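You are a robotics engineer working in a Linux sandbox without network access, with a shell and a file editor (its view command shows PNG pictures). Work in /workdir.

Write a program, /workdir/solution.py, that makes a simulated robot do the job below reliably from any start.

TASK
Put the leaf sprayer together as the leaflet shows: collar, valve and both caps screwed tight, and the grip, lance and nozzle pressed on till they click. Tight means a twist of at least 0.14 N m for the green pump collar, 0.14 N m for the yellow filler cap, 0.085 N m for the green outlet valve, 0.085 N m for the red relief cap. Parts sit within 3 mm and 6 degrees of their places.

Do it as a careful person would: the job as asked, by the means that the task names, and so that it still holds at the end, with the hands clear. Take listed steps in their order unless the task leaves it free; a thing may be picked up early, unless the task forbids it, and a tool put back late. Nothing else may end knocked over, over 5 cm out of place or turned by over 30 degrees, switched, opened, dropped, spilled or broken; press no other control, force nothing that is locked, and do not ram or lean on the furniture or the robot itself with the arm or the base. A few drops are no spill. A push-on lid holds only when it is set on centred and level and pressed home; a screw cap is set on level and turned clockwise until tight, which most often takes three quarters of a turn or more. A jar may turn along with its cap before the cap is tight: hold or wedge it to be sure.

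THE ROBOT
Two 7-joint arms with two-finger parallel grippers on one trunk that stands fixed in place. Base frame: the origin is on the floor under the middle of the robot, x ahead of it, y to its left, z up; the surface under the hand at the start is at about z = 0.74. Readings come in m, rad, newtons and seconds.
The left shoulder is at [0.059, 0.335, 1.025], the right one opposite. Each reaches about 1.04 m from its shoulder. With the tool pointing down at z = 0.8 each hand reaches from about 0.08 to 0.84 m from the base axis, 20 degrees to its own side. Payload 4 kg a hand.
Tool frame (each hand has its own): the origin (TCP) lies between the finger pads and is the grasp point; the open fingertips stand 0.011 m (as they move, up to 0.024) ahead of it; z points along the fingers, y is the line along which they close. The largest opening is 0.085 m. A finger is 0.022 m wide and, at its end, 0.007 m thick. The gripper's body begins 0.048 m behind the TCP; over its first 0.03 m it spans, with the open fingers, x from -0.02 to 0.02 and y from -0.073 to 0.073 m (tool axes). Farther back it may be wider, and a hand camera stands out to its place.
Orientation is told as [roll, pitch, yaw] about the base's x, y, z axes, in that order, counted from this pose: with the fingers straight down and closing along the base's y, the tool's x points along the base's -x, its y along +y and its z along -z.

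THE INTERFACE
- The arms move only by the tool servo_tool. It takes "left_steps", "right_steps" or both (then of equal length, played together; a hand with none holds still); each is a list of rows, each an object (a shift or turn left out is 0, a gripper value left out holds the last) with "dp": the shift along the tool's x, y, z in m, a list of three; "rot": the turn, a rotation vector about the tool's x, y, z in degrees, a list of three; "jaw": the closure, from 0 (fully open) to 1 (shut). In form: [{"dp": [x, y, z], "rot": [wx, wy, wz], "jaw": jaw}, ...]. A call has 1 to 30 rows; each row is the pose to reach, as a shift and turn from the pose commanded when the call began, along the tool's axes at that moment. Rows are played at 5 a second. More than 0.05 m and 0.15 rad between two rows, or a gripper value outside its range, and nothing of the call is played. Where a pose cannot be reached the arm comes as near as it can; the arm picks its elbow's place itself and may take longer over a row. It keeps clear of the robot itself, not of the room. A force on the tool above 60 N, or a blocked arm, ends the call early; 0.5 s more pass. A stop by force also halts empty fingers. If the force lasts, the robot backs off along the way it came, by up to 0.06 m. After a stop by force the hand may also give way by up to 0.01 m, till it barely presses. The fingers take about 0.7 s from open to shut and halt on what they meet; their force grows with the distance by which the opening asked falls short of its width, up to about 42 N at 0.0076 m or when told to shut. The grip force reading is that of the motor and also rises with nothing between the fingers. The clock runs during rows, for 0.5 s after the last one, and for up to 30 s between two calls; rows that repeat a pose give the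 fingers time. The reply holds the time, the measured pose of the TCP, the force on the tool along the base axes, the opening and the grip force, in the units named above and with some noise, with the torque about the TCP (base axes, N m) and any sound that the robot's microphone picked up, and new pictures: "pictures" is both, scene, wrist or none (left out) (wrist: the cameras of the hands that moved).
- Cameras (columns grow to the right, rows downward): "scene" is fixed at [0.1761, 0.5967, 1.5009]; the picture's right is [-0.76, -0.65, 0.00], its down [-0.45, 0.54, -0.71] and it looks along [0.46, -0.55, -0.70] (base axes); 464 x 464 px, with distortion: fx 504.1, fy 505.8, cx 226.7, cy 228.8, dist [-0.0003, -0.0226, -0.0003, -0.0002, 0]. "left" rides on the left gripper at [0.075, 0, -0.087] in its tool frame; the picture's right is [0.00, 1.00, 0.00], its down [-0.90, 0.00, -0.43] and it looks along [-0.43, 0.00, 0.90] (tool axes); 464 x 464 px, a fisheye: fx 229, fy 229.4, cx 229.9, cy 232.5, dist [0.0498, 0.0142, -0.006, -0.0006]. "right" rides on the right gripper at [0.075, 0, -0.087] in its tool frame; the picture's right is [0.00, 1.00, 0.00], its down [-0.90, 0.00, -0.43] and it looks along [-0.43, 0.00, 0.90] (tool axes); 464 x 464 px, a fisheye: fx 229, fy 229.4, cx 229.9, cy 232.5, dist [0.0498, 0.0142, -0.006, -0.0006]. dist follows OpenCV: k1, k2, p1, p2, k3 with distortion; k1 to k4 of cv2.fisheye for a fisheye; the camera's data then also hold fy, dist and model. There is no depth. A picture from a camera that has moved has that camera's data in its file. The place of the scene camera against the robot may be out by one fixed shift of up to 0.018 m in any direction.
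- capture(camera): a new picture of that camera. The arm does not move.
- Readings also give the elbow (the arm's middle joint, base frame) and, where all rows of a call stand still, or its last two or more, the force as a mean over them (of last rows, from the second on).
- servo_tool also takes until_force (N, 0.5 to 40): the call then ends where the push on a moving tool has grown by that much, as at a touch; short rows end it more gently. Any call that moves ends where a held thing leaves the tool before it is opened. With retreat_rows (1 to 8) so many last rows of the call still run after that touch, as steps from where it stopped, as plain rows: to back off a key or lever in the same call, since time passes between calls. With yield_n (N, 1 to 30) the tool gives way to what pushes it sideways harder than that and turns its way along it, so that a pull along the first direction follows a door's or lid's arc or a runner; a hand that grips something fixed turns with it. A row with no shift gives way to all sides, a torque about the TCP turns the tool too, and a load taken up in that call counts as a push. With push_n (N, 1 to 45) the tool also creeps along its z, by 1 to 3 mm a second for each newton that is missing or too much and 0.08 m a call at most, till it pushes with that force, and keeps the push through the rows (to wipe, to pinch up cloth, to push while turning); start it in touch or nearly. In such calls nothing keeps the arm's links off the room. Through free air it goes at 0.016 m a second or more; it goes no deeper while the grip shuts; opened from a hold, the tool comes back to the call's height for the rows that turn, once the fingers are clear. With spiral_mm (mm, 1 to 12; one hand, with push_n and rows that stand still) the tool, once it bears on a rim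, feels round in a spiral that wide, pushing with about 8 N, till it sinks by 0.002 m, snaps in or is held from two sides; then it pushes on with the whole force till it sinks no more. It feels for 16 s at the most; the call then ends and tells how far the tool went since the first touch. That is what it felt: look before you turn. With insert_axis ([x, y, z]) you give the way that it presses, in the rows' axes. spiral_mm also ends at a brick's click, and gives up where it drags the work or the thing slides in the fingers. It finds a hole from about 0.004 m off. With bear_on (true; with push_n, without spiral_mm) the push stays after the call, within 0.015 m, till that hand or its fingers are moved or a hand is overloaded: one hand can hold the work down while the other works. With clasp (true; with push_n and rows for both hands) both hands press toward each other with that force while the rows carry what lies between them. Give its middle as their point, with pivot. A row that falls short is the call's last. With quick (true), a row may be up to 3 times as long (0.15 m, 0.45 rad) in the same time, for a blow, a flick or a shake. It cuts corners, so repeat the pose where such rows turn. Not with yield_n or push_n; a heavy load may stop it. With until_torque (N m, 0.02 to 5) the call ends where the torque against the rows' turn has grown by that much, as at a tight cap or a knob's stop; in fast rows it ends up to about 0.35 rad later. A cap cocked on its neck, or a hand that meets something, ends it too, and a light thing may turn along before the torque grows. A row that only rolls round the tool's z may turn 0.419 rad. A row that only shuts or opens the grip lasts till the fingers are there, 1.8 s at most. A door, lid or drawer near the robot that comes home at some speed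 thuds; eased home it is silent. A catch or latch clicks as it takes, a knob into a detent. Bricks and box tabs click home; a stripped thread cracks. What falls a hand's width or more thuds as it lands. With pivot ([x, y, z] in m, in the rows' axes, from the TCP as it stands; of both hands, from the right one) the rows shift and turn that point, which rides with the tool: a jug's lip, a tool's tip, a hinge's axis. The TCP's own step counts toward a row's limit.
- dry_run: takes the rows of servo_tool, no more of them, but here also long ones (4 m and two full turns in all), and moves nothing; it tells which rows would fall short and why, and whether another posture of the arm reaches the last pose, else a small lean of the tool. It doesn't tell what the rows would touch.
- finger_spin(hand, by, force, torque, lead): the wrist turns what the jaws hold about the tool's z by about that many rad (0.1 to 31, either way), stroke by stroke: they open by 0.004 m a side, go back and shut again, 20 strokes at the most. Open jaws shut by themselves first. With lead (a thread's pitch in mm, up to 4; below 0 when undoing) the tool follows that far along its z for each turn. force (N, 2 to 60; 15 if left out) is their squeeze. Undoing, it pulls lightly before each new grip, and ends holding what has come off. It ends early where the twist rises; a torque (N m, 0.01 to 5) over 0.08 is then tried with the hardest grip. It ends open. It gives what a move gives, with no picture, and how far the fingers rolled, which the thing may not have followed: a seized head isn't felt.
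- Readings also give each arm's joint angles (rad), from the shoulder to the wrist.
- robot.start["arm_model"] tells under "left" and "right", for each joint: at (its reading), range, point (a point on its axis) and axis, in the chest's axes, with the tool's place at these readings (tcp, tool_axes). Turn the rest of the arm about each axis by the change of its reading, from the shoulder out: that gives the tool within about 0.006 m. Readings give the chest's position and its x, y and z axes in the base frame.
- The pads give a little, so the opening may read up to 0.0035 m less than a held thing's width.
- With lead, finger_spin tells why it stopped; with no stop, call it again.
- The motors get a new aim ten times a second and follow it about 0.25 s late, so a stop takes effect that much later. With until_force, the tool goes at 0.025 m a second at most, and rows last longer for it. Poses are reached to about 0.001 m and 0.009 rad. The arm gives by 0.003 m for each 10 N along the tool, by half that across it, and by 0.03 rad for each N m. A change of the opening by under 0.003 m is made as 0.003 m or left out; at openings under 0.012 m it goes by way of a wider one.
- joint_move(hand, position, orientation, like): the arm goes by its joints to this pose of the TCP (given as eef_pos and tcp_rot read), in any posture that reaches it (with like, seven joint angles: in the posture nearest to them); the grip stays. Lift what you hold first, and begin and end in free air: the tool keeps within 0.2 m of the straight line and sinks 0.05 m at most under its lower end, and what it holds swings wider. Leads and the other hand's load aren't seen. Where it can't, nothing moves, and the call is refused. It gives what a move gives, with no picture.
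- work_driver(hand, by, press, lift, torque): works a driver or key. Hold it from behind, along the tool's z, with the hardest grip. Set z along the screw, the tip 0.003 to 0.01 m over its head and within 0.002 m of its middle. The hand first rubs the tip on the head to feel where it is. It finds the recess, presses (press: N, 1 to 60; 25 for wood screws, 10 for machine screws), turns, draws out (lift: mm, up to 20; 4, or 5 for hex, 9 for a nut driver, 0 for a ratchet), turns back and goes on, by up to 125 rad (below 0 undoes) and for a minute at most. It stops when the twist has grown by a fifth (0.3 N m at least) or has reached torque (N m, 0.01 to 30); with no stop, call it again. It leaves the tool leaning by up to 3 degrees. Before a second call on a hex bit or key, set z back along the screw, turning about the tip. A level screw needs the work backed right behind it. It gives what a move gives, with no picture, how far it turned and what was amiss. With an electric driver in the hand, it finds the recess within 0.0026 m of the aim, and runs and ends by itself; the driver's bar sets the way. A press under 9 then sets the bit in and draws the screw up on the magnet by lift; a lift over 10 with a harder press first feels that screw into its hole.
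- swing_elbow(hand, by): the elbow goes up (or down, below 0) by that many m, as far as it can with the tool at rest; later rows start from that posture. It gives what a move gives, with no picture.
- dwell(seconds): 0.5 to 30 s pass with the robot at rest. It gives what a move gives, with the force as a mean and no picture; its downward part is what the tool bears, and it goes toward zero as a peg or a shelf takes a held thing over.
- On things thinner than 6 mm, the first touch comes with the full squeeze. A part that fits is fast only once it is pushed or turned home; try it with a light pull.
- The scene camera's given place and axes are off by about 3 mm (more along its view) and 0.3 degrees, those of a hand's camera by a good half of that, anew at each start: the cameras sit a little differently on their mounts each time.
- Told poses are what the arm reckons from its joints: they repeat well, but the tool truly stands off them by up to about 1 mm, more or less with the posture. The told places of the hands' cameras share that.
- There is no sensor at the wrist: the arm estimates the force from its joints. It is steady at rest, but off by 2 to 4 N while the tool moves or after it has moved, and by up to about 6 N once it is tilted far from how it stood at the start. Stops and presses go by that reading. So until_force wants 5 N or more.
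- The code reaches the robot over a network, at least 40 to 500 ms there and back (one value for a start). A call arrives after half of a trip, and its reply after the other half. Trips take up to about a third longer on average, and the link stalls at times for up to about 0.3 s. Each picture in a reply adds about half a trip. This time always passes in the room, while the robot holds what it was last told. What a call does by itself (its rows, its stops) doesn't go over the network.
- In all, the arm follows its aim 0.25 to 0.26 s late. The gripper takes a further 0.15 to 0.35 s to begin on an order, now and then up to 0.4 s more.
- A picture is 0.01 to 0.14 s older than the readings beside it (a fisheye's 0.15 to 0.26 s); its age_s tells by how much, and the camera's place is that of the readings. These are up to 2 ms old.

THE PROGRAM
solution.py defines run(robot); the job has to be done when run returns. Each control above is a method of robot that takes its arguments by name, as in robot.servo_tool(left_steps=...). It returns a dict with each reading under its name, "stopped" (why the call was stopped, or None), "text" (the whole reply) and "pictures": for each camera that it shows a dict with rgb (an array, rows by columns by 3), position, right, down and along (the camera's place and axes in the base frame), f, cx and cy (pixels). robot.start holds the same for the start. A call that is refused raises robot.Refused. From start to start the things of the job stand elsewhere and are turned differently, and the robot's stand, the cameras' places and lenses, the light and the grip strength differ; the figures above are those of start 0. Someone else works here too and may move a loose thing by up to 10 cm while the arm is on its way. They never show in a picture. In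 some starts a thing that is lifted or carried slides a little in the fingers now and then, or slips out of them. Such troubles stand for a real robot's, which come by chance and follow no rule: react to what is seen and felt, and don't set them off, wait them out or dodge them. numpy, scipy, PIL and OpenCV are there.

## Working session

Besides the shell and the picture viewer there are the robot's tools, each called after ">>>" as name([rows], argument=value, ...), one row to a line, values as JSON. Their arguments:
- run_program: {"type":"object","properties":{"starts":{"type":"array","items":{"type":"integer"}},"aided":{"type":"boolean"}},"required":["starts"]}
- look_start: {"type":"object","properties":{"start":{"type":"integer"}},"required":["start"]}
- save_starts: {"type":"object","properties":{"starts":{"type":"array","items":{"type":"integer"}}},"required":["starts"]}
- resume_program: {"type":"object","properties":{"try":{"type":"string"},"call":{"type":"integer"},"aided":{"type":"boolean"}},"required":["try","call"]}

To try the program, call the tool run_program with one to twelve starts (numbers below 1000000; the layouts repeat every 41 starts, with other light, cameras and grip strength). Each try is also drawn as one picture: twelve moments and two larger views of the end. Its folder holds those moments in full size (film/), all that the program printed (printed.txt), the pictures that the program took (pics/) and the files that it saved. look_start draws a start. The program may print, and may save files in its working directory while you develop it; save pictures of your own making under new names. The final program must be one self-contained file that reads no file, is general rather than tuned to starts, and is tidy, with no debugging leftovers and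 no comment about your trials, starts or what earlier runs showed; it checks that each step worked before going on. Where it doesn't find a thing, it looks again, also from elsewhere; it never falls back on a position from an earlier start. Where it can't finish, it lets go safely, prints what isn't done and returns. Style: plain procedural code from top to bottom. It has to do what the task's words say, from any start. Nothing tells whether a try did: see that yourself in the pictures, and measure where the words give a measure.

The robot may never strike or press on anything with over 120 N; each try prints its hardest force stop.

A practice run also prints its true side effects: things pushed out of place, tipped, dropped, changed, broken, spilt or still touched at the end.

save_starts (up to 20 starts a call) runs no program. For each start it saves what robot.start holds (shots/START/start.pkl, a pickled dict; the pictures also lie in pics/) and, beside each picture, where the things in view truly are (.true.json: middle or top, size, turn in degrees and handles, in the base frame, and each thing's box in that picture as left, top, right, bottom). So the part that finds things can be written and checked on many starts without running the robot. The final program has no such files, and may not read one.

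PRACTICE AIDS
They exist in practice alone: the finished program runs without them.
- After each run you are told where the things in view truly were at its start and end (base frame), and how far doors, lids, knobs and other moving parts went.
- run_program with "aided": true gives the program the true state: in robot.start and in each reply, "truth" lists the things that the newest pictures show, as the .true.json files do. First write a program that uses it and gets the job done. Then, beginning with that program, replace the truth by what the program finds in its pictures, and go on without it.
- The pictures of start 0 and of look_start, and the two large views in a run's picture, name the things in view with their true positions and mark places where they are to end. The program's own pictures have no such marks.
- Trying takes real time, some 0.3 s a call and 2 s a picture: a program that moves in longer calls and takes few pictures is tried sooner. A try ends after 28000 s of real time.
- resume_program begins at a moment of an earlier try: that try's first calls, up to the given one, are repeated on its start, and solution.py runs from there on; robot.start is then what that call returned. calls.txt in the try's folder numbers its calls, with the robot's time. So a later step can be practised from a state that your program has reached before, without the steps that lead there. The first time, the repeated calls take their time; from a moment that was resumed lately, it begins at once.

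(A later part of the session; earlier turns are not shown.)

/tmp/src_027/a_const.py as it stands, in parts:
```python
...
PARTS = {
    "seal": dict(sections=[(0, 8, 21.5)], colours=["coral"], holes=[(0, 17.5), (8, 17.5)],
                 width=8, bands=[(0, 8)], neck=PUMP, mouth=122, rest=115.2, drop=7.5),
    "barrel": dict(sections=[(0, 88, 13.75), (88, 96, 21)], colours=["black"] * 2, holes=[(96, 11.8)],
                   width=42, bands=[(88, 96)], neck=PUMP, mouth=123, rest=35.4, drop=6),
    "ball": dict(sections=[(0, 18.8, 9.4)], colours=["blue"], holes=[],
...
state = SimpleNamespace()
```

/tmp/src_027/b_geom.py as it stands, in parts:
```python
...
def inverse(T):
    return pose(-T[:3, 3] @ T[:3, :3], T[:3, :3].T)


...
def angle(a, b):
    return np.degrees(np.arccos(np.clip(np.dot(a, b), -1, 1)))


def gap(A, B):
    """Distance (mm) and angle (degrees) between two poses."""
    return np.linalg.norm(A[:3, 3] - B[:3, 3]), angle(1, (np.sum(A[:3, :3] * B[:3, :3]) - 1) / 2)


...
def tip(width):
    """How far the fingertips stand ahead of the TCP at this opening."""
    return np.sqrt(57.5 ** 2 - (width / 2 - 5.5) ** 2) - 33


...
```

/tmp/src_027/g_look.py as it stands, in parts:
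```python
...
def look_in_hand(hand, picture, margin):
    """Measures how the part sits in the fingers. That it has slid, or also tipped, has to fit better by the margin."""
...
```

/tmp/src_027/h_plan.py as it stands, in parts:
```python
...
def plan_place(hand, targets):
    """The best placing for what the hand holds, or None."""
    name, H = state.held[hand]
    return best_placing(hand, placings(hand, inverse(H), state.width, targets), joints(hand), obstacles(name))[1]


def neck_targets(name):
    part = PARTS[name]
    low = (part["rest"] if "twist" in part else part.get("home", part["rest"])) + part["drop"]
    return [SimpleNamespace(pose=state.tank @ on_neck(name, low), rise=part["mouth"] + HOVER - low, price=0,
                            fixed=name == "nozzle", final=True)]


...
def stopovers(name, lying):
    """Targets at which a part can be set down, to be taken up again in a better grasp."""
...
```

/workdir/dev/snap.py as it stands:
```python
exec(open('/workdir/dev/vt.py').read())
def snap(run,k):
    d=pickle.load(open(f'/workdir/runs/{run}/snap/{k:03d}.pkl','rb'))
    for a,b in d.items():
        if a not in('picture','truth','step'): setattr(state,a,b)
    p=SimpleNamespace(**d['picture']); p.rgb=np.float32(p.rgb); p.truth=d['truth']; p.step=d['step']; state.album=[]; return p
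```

```bash
cd /workdir; cp /tmp/solution_027.py solution.py; sed -n '/MOUNT/,$p' runs/028_start111/log.txt | cut -c1-220
```

```text
  63.5 === MOUNT seal call 31
  63.5 plan_move left slant 0 lean 0 w 8+16 cpu 0.8
  63.5 > take seal
  96.1  #32 servo l 6  p [-172.4  149.2   62.8] sl 0 yaw -81.6 F [ 0.1 -0.2 -0.3] Tz -0.02 w 23.5 q [ 0.6  0.3  0.6 -0.2]  
  96.1  picture 17
  96.1  look_closely True sup 0.74 err [-0.  -0.3 -0. ] tilt 0/0 cpu 0.3
 100.0  #34 servo l 11 {'until_force': 7} p [-171.1  148.6   18. ] sl 0 yaw -81.6 F [ 0.1  0.6 -0.2] Tz -0.03 w 23.5 q [ 0.7  0.2  0.5 -0.2]  
 101.5  #35 servo l 1  p [-171.2  148.6   17.9] sl 0 yaw -81.6 F [ 0.1  0.6 -0.4] Tz -0.01 w 7.5 q [ 0.7  0.2  0.5 -0.2]  
 103.3  #36 servo l 4  p [-170.9  148.3   53.2] sl 0 yaw -81.6 F [ 0.6 -0.2 -0.7] Tz -0.04 w 7.5 q [ 0.6  0.3  0.6 -0.2]  
 103.3 > insert left seal
 107.2  #37 servo l 14  p [-12.   45.5 163.3] sl 0 yaw -134.7 F [-0.9 -0.1  0. ] Tz 0.00 w 7.5 q [0.8 0.1 1.2 0.4]  
 107.2  picture 18
 107.2  look_in_hand sup 0.83 moved [-0.3 -0.2 -0.5] [0. 0. 0.] err [ 0.2  0.3 -1. ] tilt 0/1 | before err [ 0.2 -0.1 -1.5] tilt 0/1
 107.2  track_tank True sup 0.89 at [609.9  49.8 748.9] -0.1 err [-0.1 -0.7  0.3] -0.1 cpu 0.0
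 111.0  #39 servo l 12 {'until_force': 7} p [-12.9  45.  145.5] sl 0 yaw -135.2 F [ 0.1 -0.3  0.6] Tz -0.11 w 7.5 q [0.8 0.1 1.2 0.4]  STOP stopped in row 11 (left hand): the force on the tool changed by as much as was a
 111.0  lower z 119.5 cpu 0.0
 112.7 #40 servo l 1  p [-12.8  45.1 145.5] sl 0 yaw -135.2 F [ 0.7 -0.4 -0.4] Tz -0.10 w 16.0 q [0.8 0.1 1.2 0.4]  
 114.4 #41 servo l 4  p [-11.9  44.9 190.4] sl 0 yaw -135.2 F [ 0.  -0.1 -0.7] Tz 0.04 w 16.0 q [0.7 0.1 1.3 0.4]  
 114.4 picture 19
 114.4 > check_seat seal
 114.4  track_tank True sup 0.92 at [610.1  50.  748.8] -0.1 err [ 0.1 -0.5  0.2] -0.1 cpu 0.0
 114.4  look_at_seat True [-0.1 -0.3 -1.4] tilt 1.0 sup 0.85 TRUE seat [  0.   -0.5 115.4] tilt 0 relyaw -140 cpu 0.0
 114.4 > park left
 119.0  #43 servo l 14  p [-132.   509.6  251.7] sl 0 yaw -179.9 F [ 0.2  0.2 -0.3] Tz -0.02 w 16.0 q [ 0.4 -0.   1.3  2.1]  
 119.0 > park right
 120.3  #44 servo r 2  p [-127.3 -610.5  250.9] sl 0 yaw -159.9 F [-0.7  0.4  0.9] Tz 0.10 w 85.3 q [ 0.5  0.4  1.3 -0.6]  
 124.4 #45 servo l 15  p [-45.9  37.5 310.9] sl 24 yaw 107.6 F [ 0.  -1.   0.3] Tz 0.05 w 16.0 q [ 0.3 -0.4  0.9  2.2]  
 124.4 picture 20
 124.4 > park left
 128.9  #47 servo l 15  p [-130.4  509.8  250.1] sl 0 yaw 179.7 F [ 0.6 -0.5 -0.5] Tz -0.08 w 16.0 q [ 0.4 -0.   1.3  2.1]  
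 133.6 #48 servo r 18  p [-54.6 -21.7 309.8] sl 24 yaw 167.6 F [-1.5 -0.1  1.3] Tz 0.06 w 85.3 q [ 0.4  0.4  1.  -2.2]  
 133.6 picture 21
 135.8 #50 servo r 4  p [-75.9 -42.9 296.1] sl 36 yaw 145.6 F [-0.4 -0.2  0.8] Tz 0.18 w 85.3 q [ 0.3  0.4  0.5 -2.5]  
 135.8 picture 22
 135.8 FINAL seal TRUE seat [  0.   -0.5 115.4] tilt 0 relyaw -140
 135.8 FINAL tank (85.0, -90.0, -0.1)
 135.8 > park left
 137.7  #52 servo l 2  p [-131.9  509.5  251.4] sl 0 yaw -179.8 F [ 1.   0.4 -0.8] Tz 0.03 w 16.0 q [ 0.4 -0.   1.3  2.1]  
 137.7 > park right
 142.1  #53 servo r 17  p [-128.8 -610.8  250.8] sl 0 yaw -159.9 F [0.7 0.8 0.5] Tz 0.09 w 85.3 q [ 0.5  0.4  1.3 -0.6]  
 142.1 END real 209 cpu 60
```

```bash
cd /workdir; cat src/e_vision.py | sed -n 1,226p
```

```text
# ---------------------------------------------------------------- seeing

def developed(hand, shot):
    """A picture from a hand camera, with what is needed to measure in it."""
    axes = np.array([shot["right"], shot["down"], shot["along"]], float)
    told = pose(np.multiply(shot["position"], 1000), axes.T)
    return SimpleNamespace(hand=hand, rgb=np.float32(shot["rgb"]), told=told,
                           focal=np.array([shot["f"], shot["fy"]]), centre=np.array([shot["cx"], shot["cy"]]),
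                           lens=np.r_[shot["dist"][::-1], 1], hands=np.vstack([hand_solids(h) for h in HANDS]))


def camera(picture):
    return picture.told @ state.mount[picture.hand]


def project(picture, points):
    p = carry(inverse(camera(picture)), points)
    off_axis = np.arctan2(np.hypot(p[..., 0], p[..., 1]), p[..., 2])[..., None]
    return picture.centre + picture.focal * unit(p[..., :2]) * off_axis * np.polyval(picture.lens, off_axis ** 2)


def sight(picture, pixels):
    """The directions in which the camera sees these pixels."""
    p, table = (pixels - picture.centre) / picture.focal, np.linspace(0, 1.5, 300)
    off_axis = np.interp(np.linalg.norm(p, axis=-1, keepdims=True), table * np.polyval(picture.lens, table ** 2), table)
    return np.concatenate([unit(p) * np.sin(off_axis), np.cos(off_axis)], -1) @ camera(picture)[:3, :3].T


def in_frame(picture, pixels):
    inside = ((pixels > 3) & (pixels < np.array(picture.rgb.shape[1::-1]) - 4)).all(-1)
    return inside & (np.linalg.norm((pixels - picture.centre) / picture.focal, axis=-1) < 1.14)


def shades(picture, pixels):
    """The colours at a table of pixels, as shares of white."""
    rgb = cv2.remap(picture.rgb, np.float32(pixels), None, cv2.INTER_LINEAR, borderMode=cv2.BORDER_REPLICATE)
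    return rgb / state.white[picture.hand]


def likeness(colour, rgb):
    """From 0 to 1: how well a table of shades matches the colour."""
    h, s, v = cv2.split(cv2.cvtColor(np.float32(rgb), cv2.COLOR_RGB2HSV))
    return np.clip(0.5 + np.minimum.reduce(COLOURS[colour](np.where(h > 290, h - 360, h), s, v)), 0, 1)


def circle(frame, z, r, kind):
    """Points on a rim, their tangents and their kind."""
    a = np.linspace(0, 2 * np.pi, int(14 + 1.3 * r), endpoint=False)
    radial = np.c_[np.cos(a), np.sin(a), 0 * a]
    return carry(frame, r * radial + z * Z), np.cross(Z, radial) @ frame[:3, :3].T, np.full(len(a), kind, "U8")


@functools.lru_cache(None)
def drawing(name):
    """What the camera can make out of a thing: its rims, its turned pieces and its solids."""
    if name == "tank":
        r, rims, pieces = 9, [circle(pose((*neck, 0)), *bore, "hole") for neck, bore in BORES.items()], []
        for a, across, along in ((0, 60, 100), (90, 100, 60), (180, 60, 100), (270, 100, 60)):
            frame = turn(Z, a) @ pose((across - r, 0, TANK_HEIGHT - r)) @ turn(X, 90)
            pieces.append((frame, (r - along, along - r, r), "white"))
        solids = [box(-60, 60, r - 100, 100 - r, 0, TANK_HEIGHT - r),
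                  box(r - 60, 60 - r, -100, 100, 0, TANK_HEIGHT - r),
                  box(r - 60, 60 - r, r - 100, 100 - r, 0, TANK_HEIGHT)]
        solids += [placed(frame, cylinder(r, *section[:2]))[0] for frame, section, _ in pieces]
        solids += [cylinder(NECKS[neck][-1][2], TANK_HEIGHT, bore[0], *neck) for neck, bore in BORES.items()]
        return rims, pieces, np.array(solids)
    pieces = turned_pieces(name)
    rims = [circle(frame, z, r, colour) for frame, s, colour in pieces
            for z, r in ((s[0], s[2]), (s[1], s[-1]))[len(s) - 3:]]
    rims += [circle(np.eye(4), z, r, "coral" if name == "seal" else "hole") for z, r in PARTS[name]["holes"]]
    return rims, pieces, part_solids(name)


def outline(name, eye):
    """The edges of a thing as seen from the eye, in its own frame: points, outward directions and kinds.

    The kind is the thing's colour (or "plain") on its silhouette, "hole" on the rim of a dark hole, else "inner".
    """
    if name == "ball":
        centre = height(name) / 2 * Z
        facing = pose(centre, Rotation.align_vectors([eye - centre], [Z])[0].as_matrix())
        points, _, kinds = circle(facing, 0, height(name) / 2, "blue")
        return points, unit(points - centre), kinds
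    rims, pieces, solids = drawing(name)
    curves = list(rims)
    for frame, s, colour in pieces:
        e, z = carry(inverse(frame), eye), np.linspace(s[0], s[1], int((s[1] - s[0]) / 3.5) + 3)[1:-1, None]
        slope = (s[-1] - s[2]) / (s[1] - s[0])
        cosine = (s[2] + slope * (e[2] - s[0])) / (np.hypot(e[0], e[1]) + 1e-9)
        for side in (1, -1) if abs(cosine) < 1 else ():
            a = np.arctan2(e[1], e[0]) + side * np.arccos(cosine)
            radial = np.array([np.cos(a), np.sin(a), 0])
            curves.append((carry(frame, (s[2] + slope * (z - s[0])) * radial + z * Z),
                           np.tile(frame[:3, :3] @ (Z + slope * radial), (len(z), 1)), np.full(len(z), colour, "U8")))
    points, tangents, kinds = map(np.concatenate, zip(*curves))
    rays = unit(points - eye)
    out = unit(np.cross(tangents, rays))
    plus, minus = (hidden(solids, eye, eye + 3 * (points + side * out - eye)) for side in (0.8, -0.8))
    hole = kinds == "hole"
    flip = np.where(hole, (out * np.cross(tangents, Z)).sum(1) < 0, plus & ~minus)
    out[flip] *= -1
    kinds[(plus == minus) & ~hole] = "inner"
    keep = ~hidden(solids, eye, points - 0.5 * rays, -0.25) & ((name != "tank") | (kinds != "inner"))
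    return points[keep], out[keep], kinds[keep]


def in_view(things, T, picture, blockers):
    """The edge points of the things (names and poses in the frame T) that the picture should show.

    Gives the points in that frame, their pixels, their outward directions in the picture, their kinds,
    and the share of all edge points that they make up.
    """
    eye, found, count = camera(picture)[:3, 3], [], 0
    for name, P in things.items():
        points, out, kinds = outline(name, carry(inverse(T @ P), eye))
        points, out, count = carry(P, points), out @ P[:3, :3].T, count + len(points)
        for neighbour, Q in things.items():
            if neighbour != name and neighbour not in ("seal", "ball"):
                keep = ~hidden(placed(Q, drawing(neighbour)[2]), carry(inverse(T), eye), points, -0.3)
                points, out, kinds = points[keep], out[keep], kinds[keep]
        found.append((points, out, kinds))
    points, out, kinds = map(np.concatenate, zip(*found))
    world = carry(T, points)
    pixels = project(picture, world)
    normals = unit(project(picture, carry(T, points + out)) - pixels)
    keep = in_frame(picture, pixels) & ~hidden(picture.hands, eye, world, 1.2) & ~hidden(blockers, eye, world)
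    return points[keep], pixels[keep], normals[keep], kinds[keep], keep.sum() / max(count, 1)


def across_edges(picture, pixels, normals, kinds, offsets):
    """Along lines across the edges: the shades, and their likeness to each edge's own colour."""
    rgb = shades(picture, pixels[:, None] + normals[:, None] * offsets[:, None])
    own = np.zeros(rgb.shape[:2])
    for colour in set(kinds) & set(COLOURS):
        own[kinds == colour] = likeness(colour, rgb[kinds == colour])
    return rgb, own


def matches(things, T, picture, blockers, reach, in_colour=True):
    """Pairs the edge points with edges in the picture within about reach pixels, and weighs each pair."""
    points, pixels, normals, kinds, _ = in_view(things, T, picture, blockers)
    kinds[np.isin(kinds, [] if in_colour else list(COLOURS))] = "plain"
    if not len(points):
        return points, pixels, normals, kinds, np.zeros(0)
    offsets = np.arange(-1.5 * reach - 2, 1.5 * reach + 2.1, 0.5)
    rgb, own = across_edges(picture, pixels, normals, kinds, offsets)
    slope = 2 * ndimage.gaussian_filter1d(rgb, 1.1 + reach / 12, axis=1, order=1)
    light = slope.mean(2)
    strength = np.sqrt(light ** 2 + 2 * ((slope - light[..., None]) ** 2).sum(2))
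    coloured = np.isin(kinds, list(COLOURS))
    inside, outside = (own[:, np.clip(np.arange(len(offsets)) + by, 0, len(offsets) - 1)] for by in (-3, 4))
    gate = np.where(coloured[:, None], 0.12 + 0.88 * inside * (1 - 0.8 * outside), 0.5 if reach < 5 else 0.25)
    gate[kinds == "hole"] = light[kinds == "hole"] > 0
    peak = (strength >= np.roll(strength, 1, 1)) & (strength > np.roll(strength, -1, 1))
    merit = peak * gate * np.tanh(strength / 0.09)
    best, row = (merit * np.exp(-(offsets / reach) ** 2))[:, 1:-1].argmax(1) + 1, np.arange(len(points))
    before, at, after = (strength[row, best + k] for k in (-1, 0, 1))
    found = offsets[best] + np.clip(0.25 * (before - after) / np.minimum(before - 2 * at + after, -1e-9), -0.25, 0.25)
    return points, pixels + normals * found[:, None], normals, kinds, merit[row, best]


def astray(picture, T, pair):
    """By how many pixels each edge point stands outside the edge that it was paired with."""
    points, pixels, normals = pair[:3]
    return ((project(picture, carry(T, points)) - pixels) * normals).sum(1)


def fit(things, T, pictures, blockers, slack, pivot=None, reaches=(9, 6, 3, 2, 1.5), with_camera=False):
    """Moves the frame T till the edges of the things lie on those in the pictures.

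    slack: how far it may be off, in mm along and in degrees about the axes of the pose pivot.
    with_camera: the place of the camera on its hand is put right too.
    """
    pivot = T if pivot is None else pivot
    slack = np.r_[slack, 0.4, [1.5, 1.5, 1.5, 0.15, 0.15, 0.15] if with_camera else []]
    x, lever = np.zeros(len(slack)), inverse(pivot) @ T

    def moved(x):
        if with_camera:
            state.mount[pictures[0].hand] = nudged(np.eye(4), x[7:])
        return pivot @ nudged(np.eye(4), x[:6]) @ lever

    def misfit(x):
        T = moved(x)
        return np.concatenate([astray(picture, T, pair) + x[6] * (pair[3] != "hole") * (pair[3] != "inner")
                               for picture, pair in zip(pictures, pairs)])

    for reach in reaches:
        pairs = [matches(things, moved(x), picture, blockers, reach) for picture in pictures]
        weights, r, step = np.concatenate([pair[-1] for pair in pairs]), misfit(x), 0 * x
        J = np.array([(misfit(x + 0.02 * d) - r) / 0.02 for d in np.eye(len(x))]).T
        for spread in np.array([1, 0.7, 0.5, 0.35, 0.35, 0.35]) * reach:
            w = weights / (1 + ((r + J @ step) / spread) ** 2) * 1.5 / (1 + reach)
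            prior = 1 / (slack ** 2 + (x + step) ** 2 / 6)
            step = np.linalg.solve(J.T * w @ J + np.diag(prior), -J.T * w @ r - prior * x)
        x = x + step
    return moved(x)


def overlap(name, T, picture, blockers):
    """A rough measure, from 0 to 1, of how well a patch of the part's colour fills its silhouette."""
    _, pixels, normals, kinds, share = in_view({name: np.eye(4)}, T, picture, blockers)
    coloured = np.isin(kinds, list(COLOURS))
    if coloured.sum() < 6:
        return 0
    own = across_edges(picture, pixels, normals, kinds, np.array([-3.5, -1.5, 1.5, 3.5]))[1][coloured]
    return (own @ [0.5, 0.5, -0.5, -0.5]).mean() * share ** 0.3


def support(things, T, pictures, blockers, in_colour=True):
    """From 0 to 1: how closely the edges of the things lie on edges (of the right colour) in the pictures."""
    votes = weights = 0
    for picture in pictures:
        pair = matches(things, T, picture, blockers, 2, in_colour)
        kinds, nearness = pair[3], 200 / np.linalg.norm(camera(picture)[:3, 3] - T[:3, 3])
        vote = np.minimum(pair[4] * np.where(np.isin(kinds, ("plain", "inner")), 2, 1.2), 1)
        vote = vote / (1 + (astray(picture, T, pair) / 1.3) ** 4)
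        weight = np.where(kinds == "inner", 0.3, 1) * nearness
        votes, weights = votes + weight @ np.where(kinds == "inner", 0.4 + 0.6 * vote, vote), weights + weight.sum()
    return votes / (weights + 3)


def share_shown(things, T, picture, blockers):
    return in_view(things, T, picture, blockers)[-1]
```

```bash
cd /workdir; ls runs/028_start111/pics | tail -14; cat runs/027_start111/pics/050_left.json; echo; cat runs/028_start111/pics/050_left.json; python3 - <<'E'
from PIL import Image
a=Image.open('runs/027_start111/pics/050_left.png').crop((140,180,300,340)).resize((640,640),Image.BICUBIC)
b=Image.open('runs/028_start111/pics/050_left.png').crop((140,180,300,340)).resize((640,640),Image.BICUBIC)
im=Image.new('RGB',(1280,640)); im.paste(a,(0,0)); im.paste(b,(640,0)); im.save('/tmp/m.png')
E
```

```text
040_left.json
040_left.png
043_left.json
043_left.png
050_left.json
050_left.png
055_left.json
055_left.png
060_left.json
060_left.png
064_right.json
064_right.png
066_right.json
066_right.png
{"position": [0.651, 0.0433, 0.9995], "right": [-0.704, -0.7102, 0.0012], "down": [-0.6415, 0.6366, 0.4281], "along": [-0.3048, 0.3006, -0.9037], "f": 229.0, "cx": 229.9, "cy": 232.5, "fy": 229.4, "dist": [0.0498, 0.0142, -0.006, -0.0006], "model": "fisheye", "age_s": 0.167}
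{"position": [0.6518, 0.042, 0.998], "right": [-0.703, -0.7112, -0.0041], "down": [-0.6414, 0.6315, 0.4358], "along": [-0.3074, 0.309, -0.9001], "f": 229.0, "cx": 229.9, "cy": 232.5, "fy": 229.4, "dist": [0.0498, 0.0142, -0.006, -0.0006], "model": "fisheye", "age_s": 0.167}
```

View /tmp/m.png

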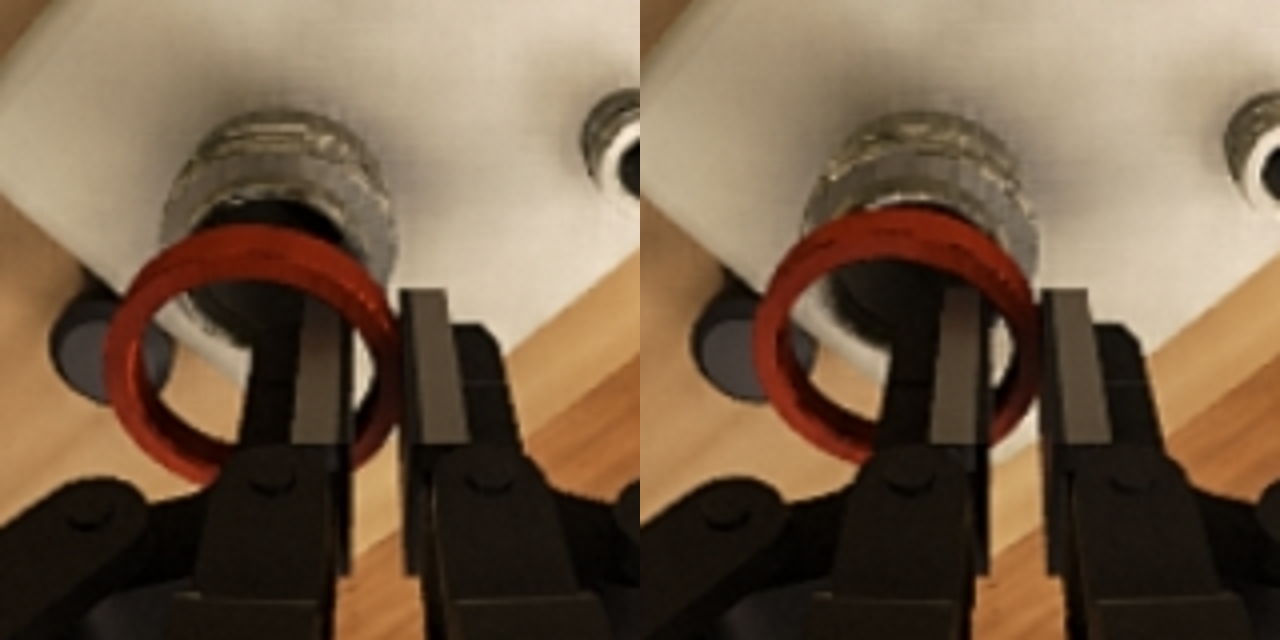

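```bash
cd /workdir; cat src/f_find.py
```

```text
# ---------------------------------------------------------------- finding things in pictures

def assembly():
    return {"tank": np.eye(4), **state.mounted}


def balance_white(pictures):
    """Takes the brighter part of the tank's top for white."""
    top = carry(state.tank, [(x, y, TANK_HEIGHT) for x in (-46, -38, 38, 46) for y in (-88, -75, -30, 30, 75, 88)])
    seen = []
    for picture in pictures:
        pixels = project(picture, top)
        keep = in_frame(picture, pixels) & ~hidden(picture.hands, camera(picture)[:3, 3], top, 3)
        seen.append(shades(picture, pixels[None])[0, keep])
    seen = np.vstack(seen)
    if len(seen) > 8:
        state.white[pictures[0].hand] *= np.median(seen[seen.min(1) >= np.percentile(seen.min(1), 60)], axis=0)


def search_tank(pictures):
    """Looks for the tank's white oblong in a view from above that is made of the pictures. Gives its pose or None."""
    grid = np.stack(np.meshgrid(np.arange(330, 950, 6), np.arange(-480, 480, 6), BOARD_TOP + TANK_HEIGHT), -1)[:, :, 0]
    votes, views = np.zeros((2, *grid.shape[:2]), np.float32)
    for picture in pictures:
        pixels = project(picture, grid)
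        covered = hidden(picture.hands, camera(picture)[:3, 3], grid.reshape(-1, 3), 2).reshape(votes.shape)
        valid = in_frame(picture, pixels) & ~covered
        votes += valid * (2 * likeness("white", shades(picture, pixels)) - 1)
        views += valid
    peaks, patch = [], np.stack(np.meshgrid(*[np.arange(-150, 151, 6)] * 2, 0), -1)[:, :, 0]
    for yaw in range(0, 180, 6):
        beyond = (abs(patch @ turn(Z, yaw)[:3, :3]) - [60, 100, 99]).max(-1)
        match = cv2.filter2D(votes / np.maximum(views, 1), -1, np.float32((beyond < 0) * 1.6 - (beyond < 24) * 0.6))
        at = np.unravel_index(match.argmax(), match.shape)
        peaks.append((match[at], pose(grid[at] - TANK_HEIGHT * Z) @ turn(Z, yaw)))
    starts = [T @ turn(Z, flip) for _, T in sorted(peaks, key=lambda g: -g[0])[:2] for flip in (0, 180)]
    found = [fit(assembly(), T, pictures, NOTHING, [15, 15, 0.5, 0.1, 0.1, 8], None, (14, 10, 6, 4, 2)) for T in starts]
    scores = [support(assembly(), T, pictures, NOTHING) for T in found]
    return found[np.argmax(scores)] if max(scores) > 0.45 else None


@functools.lru_cache(None)
def resting_ways(name, leaning=False):
    """The ways in which a part can rest on a flat top, or also lean: its tilt, and the height of its middle."""
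    z, r = np.array([(s[k], s[2 - 3 * k]) for s in PARTS[name]["sections"] for k in (0, 1)]).T
    tilts = np.radians(np.arange(181))[:, None]
    above = (r * np.sin(tilts) - (z - np.average(z, weights=r ** 2)) * np.cos(tilts)).max(1)
    low = [0] if name in ("ball", "seal") else list(np.flatnonzero(above == ndimage.minimum_filter1d(above, 9)))
    low += [25, 45, 65, 90, 115, 135, 155] if leaning and name != "ball" else []
    return [(int(t), (r * np.sin(tilts[t]) - (z - height(name) / 2) * np.cos(tilts[t])).max()) for t in low]


def at_rest(name, way, place, yaw, spin=0):
    """The pose of a part that rests in this way with its middle above the place."""
    return pose(place + way[1] * Z) @ turn(Z, yaw) @ turn(Y, way[0]) @ turn(Z, spin) @ pose(-height(name) / 2 * Z)


def resting_poses(name, place, leaning):
    for way in resting_ways(name, leaning):
        lying, sided = 0 < way[0] < 180, name == "nozzle"
        for yaw in range(0, 360, 30) if lying or sided else [0]:
            for spin in (79, -79) if lying and sided else [0]:
                yield at_rest(name, way, place, yaw, spin)


def patches(name, picture, blockers):
    """The patches in the picture that could be the part: their distances, the floor under them, their directions."""
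    coloured = [(s, colour) for s, colour in zip(PARTS[name]["sections"], PARTS[name]["colours"]) if colour]
    sizes = sum(2 * (s[1] - s[0]) * s[2] for s, _ in coloured), np.pi * max(s[2] for s, _ in coloured) ** 2
    mask = np.uint8(likeness(coloured[0][1], picture.rgb / state.white[picture.hand]) > 0.5)
    eye, blockers = camera(picture)[:3, 3], np.vstack([picture.hands, blockers])
    if coloured[0][1] == "white":
        white_things = np.vstack([leaflet(), placed(state.tank, tank_solids()[:2])])
        mask[mask > 0] = ~hidden(white_things, eye, eye + 900 * sight(picture, np.argwhere(mask)[:, ::-1]), 2)
    _, _, stats, centres = cv2.connectedComponentsWithStats(cv2.morphologyEx(mask, cv2.MORPH_CLOSE, np.ones((3, 3))))
    for area, centre in zip(stats[1:, 4] / picture.focal.prod(), centres[1:]):
        way = sight(picture, centre) if area > 3e-4 and in_frame(picture, centre) else Z
        for level in (TABLE_TOP, BOARD_TOP, BOARD_TOP + TANK_HEIGHT) if way[2] < -0.3 else ():
            far = (level + 14 - eye[2]) / way[2]
            place = eye + far * way
            if (250 < place[0] < 1000 and abs(place[1]) < 750 and 0.2 * min(sizes) < area * far ** 2 < 2 * sum(sizes)
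                    and level in floors_near(place) and not hidden(blockers, eye, (place - 25 * way)[None])[0]):
                yield far, place - 14 * Z, way


def guesses(name, picture, place, way, leaning):
    """Resting poses that put the coloured portion of the part on the line of sight."""
    pieces = [(carry(frame, (s[0] + s[1]) / 2 * Z), (s[1] - s[0]) * s[2])
              for frame, s, colour in turned_pieces(name) if colour != "plain"]
    centre = sum(p * area for p, area in pieces) / sum(area for _, area in pieces)
    eye = camera(picture)[:3, 3]
    for T in resting_poses(name, place, leaning):
        for c in carry(T, [centre, (height(name) - 4) * Z][:1 + (T[2, 2] > 0.99 and height(name) > 50)]):
            yield shifted(T, eye + way * (c[2] - eye[2]) / way[2] - c)


def flipped(name, T):
    return T @ pose(height(name) * Z) @ turn(X, 180)


def end_for_end(name, T, pictures):
    """Whether a cap lies the other way round than T has it: its open end is dark in the middle, its top is not."""
    bore, radius, vote = PARTS[name]["holes"][0][1], PARTS[name]["sections"][0][2], 0
    for picture in pictures:
        eye = camera(picture)[:3, 3]
        for z, side in ((0, -1), (height(name), 1)):
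            rings = [circle(T, z, r, "")[0] for r in (0.6 * bore, (bore + radius) / 2)]
            toward = eye - carry(T, z * Z)
            facing = side * T[:3, 2] @ unit(toward)
            covered = hidden(np.vstack([picture.hands, screens(name)]), eye, rings[1]).mean()
            if facing > 0.25 and covered < 0.2 and in_frame(picture, project(picture, rings[1])).all():
                inner, outer = (np.median(shades(picture, project(picture, ring)[None]).max(2)) for ring in rings)
                vote += side * np.clip(0.77 - inner / (outer + 1e-3), -0.25, 0.25) * facing / (toward @ toward)
    return vote > 0


def fit_resting(name, T, pictures, reaches=(9, 6, 3, 2, 1.5)):
    """Fits a part that rests on a flat top, beginning with the resting pose that is nearest to T."""
    centre, yaw, swivel = middle(name, T), heading(T[:3, 2]), 0.1 if name == "ball" else 10
    way = min(resting_ways(name), key=lambda w: abs(w[0] - angle(T[:3, 2], Z)))
    place = np.r_[centre[:2], min(floors_near(centre, 5), key=lambda z: abs(z + way[1] - centre[2]))]
    T = at_rest(name, way, place, yaw, heading(at_rest(name, way, place, yaw)[:3, :3].T @ T[:3, 0]))
    slack = [5, 5, 0.1, swivel if 0 < way[0] < 180 else 0.1, 0.1, swivel]
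    return fit({name: np.eye(4)}, T, pictures, screens(name), slack, pose(middle(name, T)) @ turn(Z, yaw), reaches)


def plausibility(name, T, pictures):
    """Up to 1; less for a part that would be sunk in something, mostly hidden, or tall and standing on its head."""
    solids = np.vstack([floors(), leaflet(), placed(state.tank, tank_solids()[:1]), stands(name, -3)])
    blockers = screens(name)
    sunk, on_its_head = clearance(solids, carry(T, part_skin(name))) < -4.5, height(name) > 80 and T[2, 2] < -0.9
    shown = max(share_shown({name: np.eye(4)}, T, picture, blockers) for picture in pictures)
    return (1 - 0.4 * sunk) * (1 - 0.2 * on_its_head) * min(0.5 + shown, 1)


def measure(name, T, pictures):
    """Fits a loose part freely and as resting on a flat top, a lying one also end for end. Gives score and pose."""
    things, blockers, swivel = {name: np.eye(4)}, screens(name), 0.1 if name == "ball" else 10
    slack = [8, 8, 2, swivel, swivel, 2 * swivel]
    free = fit(things, T, pictures, blockers, slack, pose(middle(name, T)))
    if name == "nozzle":
        turned = [fit(things, free @ turn(Z, by), pictures, blockers, slack, pose(middle(name, T)))
                  for by in range(40, 360, 40)]
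        free = max([free] + turned, key=lambda U: support(things, U, pictures, blockers))
    length = 10 + height(name) / 2 * np.hypot(*free[:2, 2]) + PARTS[name]["sections"][0][2]
    propped = len(set(floors_near(middle(name, free), length))) > 1 or (
        clearance(blockers, carry(free, part_skin(name))) < 3 and free[2, 2] < 0.97)
    fits = [(0.94 if propped else 0.8, free), (1, fit_resting(name, free, pictures, (5, 3, 2, 1.5))),
            (1, fit_resting(name, T, pictures))]
    if name not in ("ball", "seal") and abs(free[2, 2]) < 0.5:
        fits.append((0.92, fit_resting(name, flipped(name, free), pictures)))
    scores = np.array([[support(things, U, pictures, blockers, in_colour) for in_colour in (True, False)]
                       for _, U in fits])
    scores *= [[weight * plausibility(name, U, pictures)] for weight, U in fits]
    best = scores.sum(1).argmax()
    T = fits[best][1]
    if name == "seal" and T[2, 2] < 0 or name == "red cap" and end_for_end(name, T, pictures):
        T = flipped(name, T)
    return scores[best][0], T


def best_views(name, T, pictures, count=4):
    blockers = screens(name)
    return sorted(pictures, key=lambda p: -share_shown({name: np.eye(4)}, T, p, blockers)
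                  / np.linalg.norm(camera(p)[:3, 3] - T[:3, 3]))[:count]


def candidates(name, pictures, leaning):
    """Scores and poses for all that might be the part in the pictures. With leaning, odd poses are tried too."""
    blockers, groups = screens(name), []
    spots = [(*patch, picture) for picture in pictures for patch in patches(name, picture, blockers)]
    for _, place, way, picture in sorted(spots, key=lambda s: s[0]):
        group = next((g for g in groups if np.linalg.norm(g[0][1] - place) < 22), None)
        if group is None:
            groups.append([(picture, place, way)])
        else:
            group.append((picture, place, way))
    likely = [[state.board @ pose((*STANDS[name][:2], 0))]] if name in STANDS else []
    if name == "nozzle" and "filter" in state.mounted:
        likely.append([state.tank @ on_neck(name, PARTS[name]["rest"])])
    for group in groups:
        likely.append([])
        for picture, place, way in group[:2]:
            rough = [(overlap(name, T, picture, blockers), T) for T in guesses(name, picture, place, way, leaning)]
            best = sorted(rough, key=lambda r: r[0])[-4 - 6 * leaning:]
            likely[-1] += [T for score, T in best + rough[:1] if score > 0.15]
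    ranked = []
    for poses in filter(None, likely):
        views = best_views(name, poses[0], pictures, 3)
        rough = [(np.mean([overlap(name, T, p, blockers) for p in views]), T) for T in poses]
        ranked.append(sorted(rough, key=lambda r: -r[0]))
    for group in sorted(ranked, key=lambda g: -g[0][0])[:5]:
        tried = []
        for score, T in group:
            alike = any(gap(T, U)[1] < 20 and gap(T, U)[0] < 6 for U in tried)
            if score > 0.1 and not alike and (len(tried) < 3 + 3 * leaning or T[2, 2] > 0.99):
                tried.append(T)
                yield measure(name, T, best_views(name, T, pictures))


def doubt(name, T):
    """Each time that a part could not be taken at a place counts against its being there."""
    return 0.12 * sum(np.linalg.norm(place - middle(name, T)) < 15 for place in state.misses[name])


def clashes(name, T):
    """Whether another loose part lies where this one would."""
    taken = np.vstack([NOTHING] + [placed(P, part_solids(n)) for n, P in state.loose.items()])
    return clearance(taken, carry(T, part_skin(name))) < -3 or clearance(taken, middle(name, T)[None]) < 2


def search_parts(names, pictures):
    """Looks for the loose parts in the pictures and notes where they lie. The least doubtful part chooses first."""
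    found, leaning = {}, len(names) == 1 and len(pictures) > 1
    for name in names:
        options = [(score - doubt(name, T), T) for score, T in candidates(name, pictures, leaning)]
        found[name] = sorted(options, key=lambda c: -c[0])
    while True:
        for name, options in found.items():
            options[:] = [(score, T) for score, T in options
                          if score > 0.42 and name not in state.loose and not clashes(name, T)]
        leads = {name: options[0][0] - max([0.3] + [score for score, T in options if gap(T, options[0][1])[0] > 120])
                 for name, options in found.items() if options}
        if not leads:
            return
        name = max(leads, key=leads.get)
        state.loose[name] = found[name][0][1]
```

```bash
cd /workdir; export OMP_NUM_THREADS=1 OPENBLAS_NUM_THREADS=1; cat > /tmp/t1.py <<'E'
exec(open('/workdir/dev/snap.py').read())
import json
from PIL import Image
p=snap('028_start111',18)
H0=state.held['left'][1].copy()
rgb=np.float32(Image.open('/workdir/runs/027_start111/pics/050_left.png').convert('RGB'))
p.rgb=rgb
look_in_hand('left',p,0.16)
H=state.held['left'][1]; print('moved',H[:3,3]-H0[:3,3],gap(inverse(H0),inverse(H)),angle(H[:3,2],H0[:3,2]), 'tip',tip(8), 'bottom',H[2,3],H0[2,3])
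for d in (7.5,9,10,12,14):
    PARTS['seal']['drop']=d
    print(d,plan_place('left',neck_targets('seal')) is not None)
print(plan_place('left',stopovers('seal',False)) is not None)
E
python3 /tmp/t1.py
```

```text
moved [-1.16 -0.48 -4.7 ] (np.float64(4.862337242804511), np.float64(0.004369667904848322)) 0.004369667988256197 tip 24.480431452799657 bottom 21.780507279472772 26.480431452799657
7.5 False
9 False
10 False
12 True
14 True
False
```

```bash
cd /workdir; for d in runs/02[0-6]_start*; do awk -v d=$(basename $d) '/=== MOUNT/{s=$4" "$5} /STOP/ && !/until_force/ && !/DEV/{i=index($0,"STOP"); print d, s, substr($0,1,60), substr($0,i,130)}' $d/log.txt 2>/dev/null; done | cut -c1-250 | head -50
```

```text
020_start2 dip tube  739.1  #395 servo r 14  p [ 111.7 -144.8  272.7] sl 16 yaw  STOP stopped in row 8 (right hand): the held thing left the tool; the commanded pose is now the measured one
020_start2 lance call  978.5  #528 servo l 4  p [ -8.  346.9 135.2] sl 8 yaw -78.4 STOP stopped in row 4 (left hand): the held thing left the tool; the commanded pose is now the measured one
020_start20 valve call  643.4  #359 servo r 4  p [ -64.2 -140.    70.5] sl 16 yaw - STOP stopped in row 4 (right hand): the held thing left the tool; the commanded pose is now the measured one
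020_start32 plunger call  191.7  #71 servo l 11  p [ 43.1 203.3 267.3] sl 16 yaw -79. STOP stopped in row 5 (left hand): the held thing left the tool; the commanded pose is now the measured one
021_start16 lance call  949.2  #465 servo l 1  p [121.8 104.   29.3] sl 15 yaw -144 STOP stopped in row 1 (left hand): the held thing left the tool; the commanded pose is now the measured one
021_start16 filter call 1052.8   #510 servo r 4  p [  89.8 -227.2  356.9] sl 14 yaw  STOP stopped in row 4 (right hand): the arm was blocked; the commanded pose is now the measured one
022_start14 lance call  929.6  #433 servo l 4  p [-40.3 342.5 136. ] sl 16 yaw -179 STOP stopped in row 4 (left hand): the held thing left the tool; the commanded pose is now the measured one
022_start21 nozzle call 1023.6  #479 servo r 30  p [-230.1   96.1   68.5] sl 56 yaw  STOP stopped in row 30 (right hand): the held thing left the tool; the commanded pose is now the measured one
022_start35 lance call  882.4  #456 servo l 18  p [-53.2 344.8 137.4] sl 24 yaw -15 STOP stopped in row 1 (left hand): the held thing left the tool; the commanded pose is now the measured one
023_start42 lance call  884.0 #450 servo l 4  p [-27.2 344.2 136.2] sl 16 yaw 134.4 STOP stopped in row 4 (left hand): the held thing left the tool; the commanded pose is now the measured one
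023_start42 lance call  918.0  #466 servo l 16  p [ 32.  171.3 293.3] sl 16 yaw 111 STOP stopped in row 9 (left hand): the held thing left the tool; the commanded pose is now the measured one
023_start42 filter call  998.5 #497 servo r 4  p [ -36.  -265.    72.7] sl 0 yaw 0.2 STOP stopped in row 4 (right hand): the held thing left the tool; the commanded pose is now the measured one
023_start47 valve call  864.3  #375 servo r 27  p [-104.  -412.1  169.8] sl 25 yaw  STOP stopped in row 4 (right hand): the held thing left the tool; the commanded pose is now the measured one
023_start47 valve call  896.0 #388 servo r 4  p [ -41.2 -474.9   57.5] sl 27 yaw -1 STOP stopped in row 4 (right hand): the held thing left the tool; the commanded pose is now the measured one
023_start47 nozzle call 1217.4  #515 joint r 0  p [  83.9 -257.7  360.5] sl 12 yaw - STOP stopped (right hand): the force on the tool passed its limit at 60 N (the readings are from after the stop); the commanded po
023_start47 nozzle call 1258.8  #528 servo r 23  p [ 12.6 -20.9 351.4] sl 2 yaw 71.2 STOP stopped in row 21 (right hand): the arm was blocked; the commanded pose is now the measured one
025_start67 plunger call  189.0 #73 servo l 4  p [ 55.7 264.4 150.1] sl 16 yaw -150.4 STOP stopped in row 4 (left hand): the held thing left the tool; the commanded pose is now the measured one
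026_start70 dip tube  784.6  #379 servo r 14  p [ 129.8 -170.3  277. ] sl 8 yaw - STOP stopped in row 8 (right hand): the held thing left the tool; the commanded pose is now the measured one
026_start71 valve call  727.4  #359 servo r 4  p [ -74.4 -312.8   54.9] sl 5 yaw 14 STOP stopped in row 3 (right hand): the held thing left the tool; the commanded pose is now the measured one
026_start75 filter call  841.8  #451 servo l 17  p [ -24.  -154.9  308.3] sl 16 yaw  STOP stopped in row 11 (left hand): the held thing left the tool; the commanded pose is now the measured one
```

View /workdir/runs/027_start112/film.png

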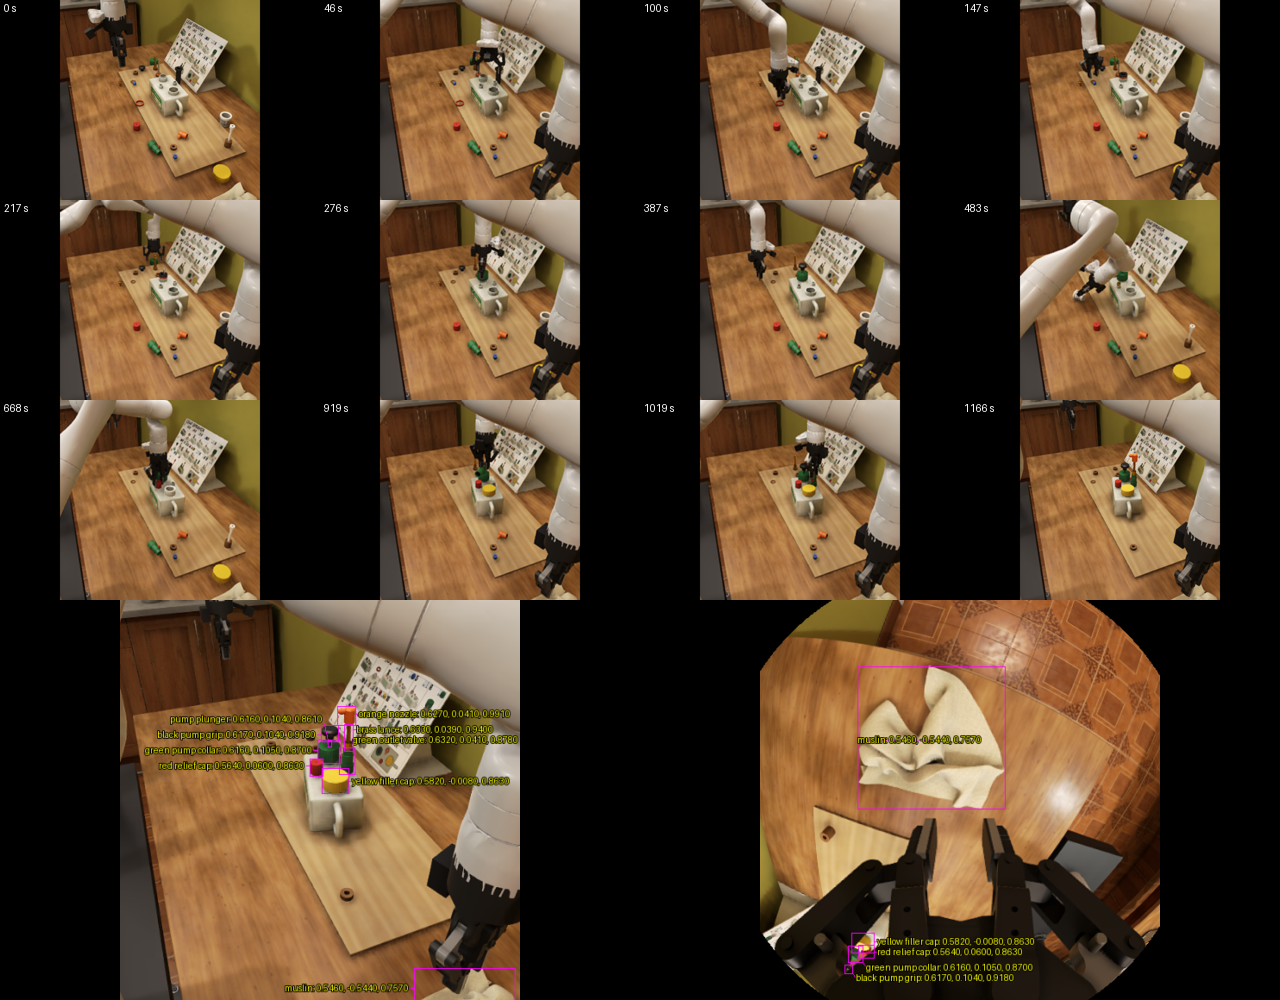

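```bash
cd /workdir; cat > dev/win.py <<'E'
import sys,glob,os,json
from PIL import Image,ImageDraw
def listing(run):
    d='/workdir/runs/'+run
    caps=[l.split() for l in open(d+'/calls.txt') if 'capture' in l]
    pics=sorted([f for f in glob.glob(d+'/pics/*.png') if not os.path.basename(f).startswith('000')],key=lambda f:int(os.path.basename(f).split('_')[0]))
    return [(int(c[0]),float(c[1]),f) for c,f in zip(caps,pics)]
if __name__=='__main__':
    sel=[]
    for a in sys.argv[1:]:
        run,t0,t1=a.split(':'); sel+=[(run,)+x for x in listing(run) if float(t0)<=x[1]<=float(t1)]
    n=5 if len(sel)>12 else 4; s=380 if n==5 else 464
    im=Image.new('RGB',(s*n,s*((len(sel)+n-1)//n)))
    for i,(run,c,t,f) in enumerate(sel):
        p=Image.open(f).resize((s,s)); ImageDraw.Draw(p).text((2,2),'%s #%d %.0fs %s'%(run[4:],c,t,os.path.basename(f)[:-4]),fill=(255,255,0)); im.paste(p,(s*(i%n),s*(i//n)))
    im.save('/tmp/m.png'); print(len(sel))
E
python3 dev/win.py 027_start112:425:600
```

```text
19
```

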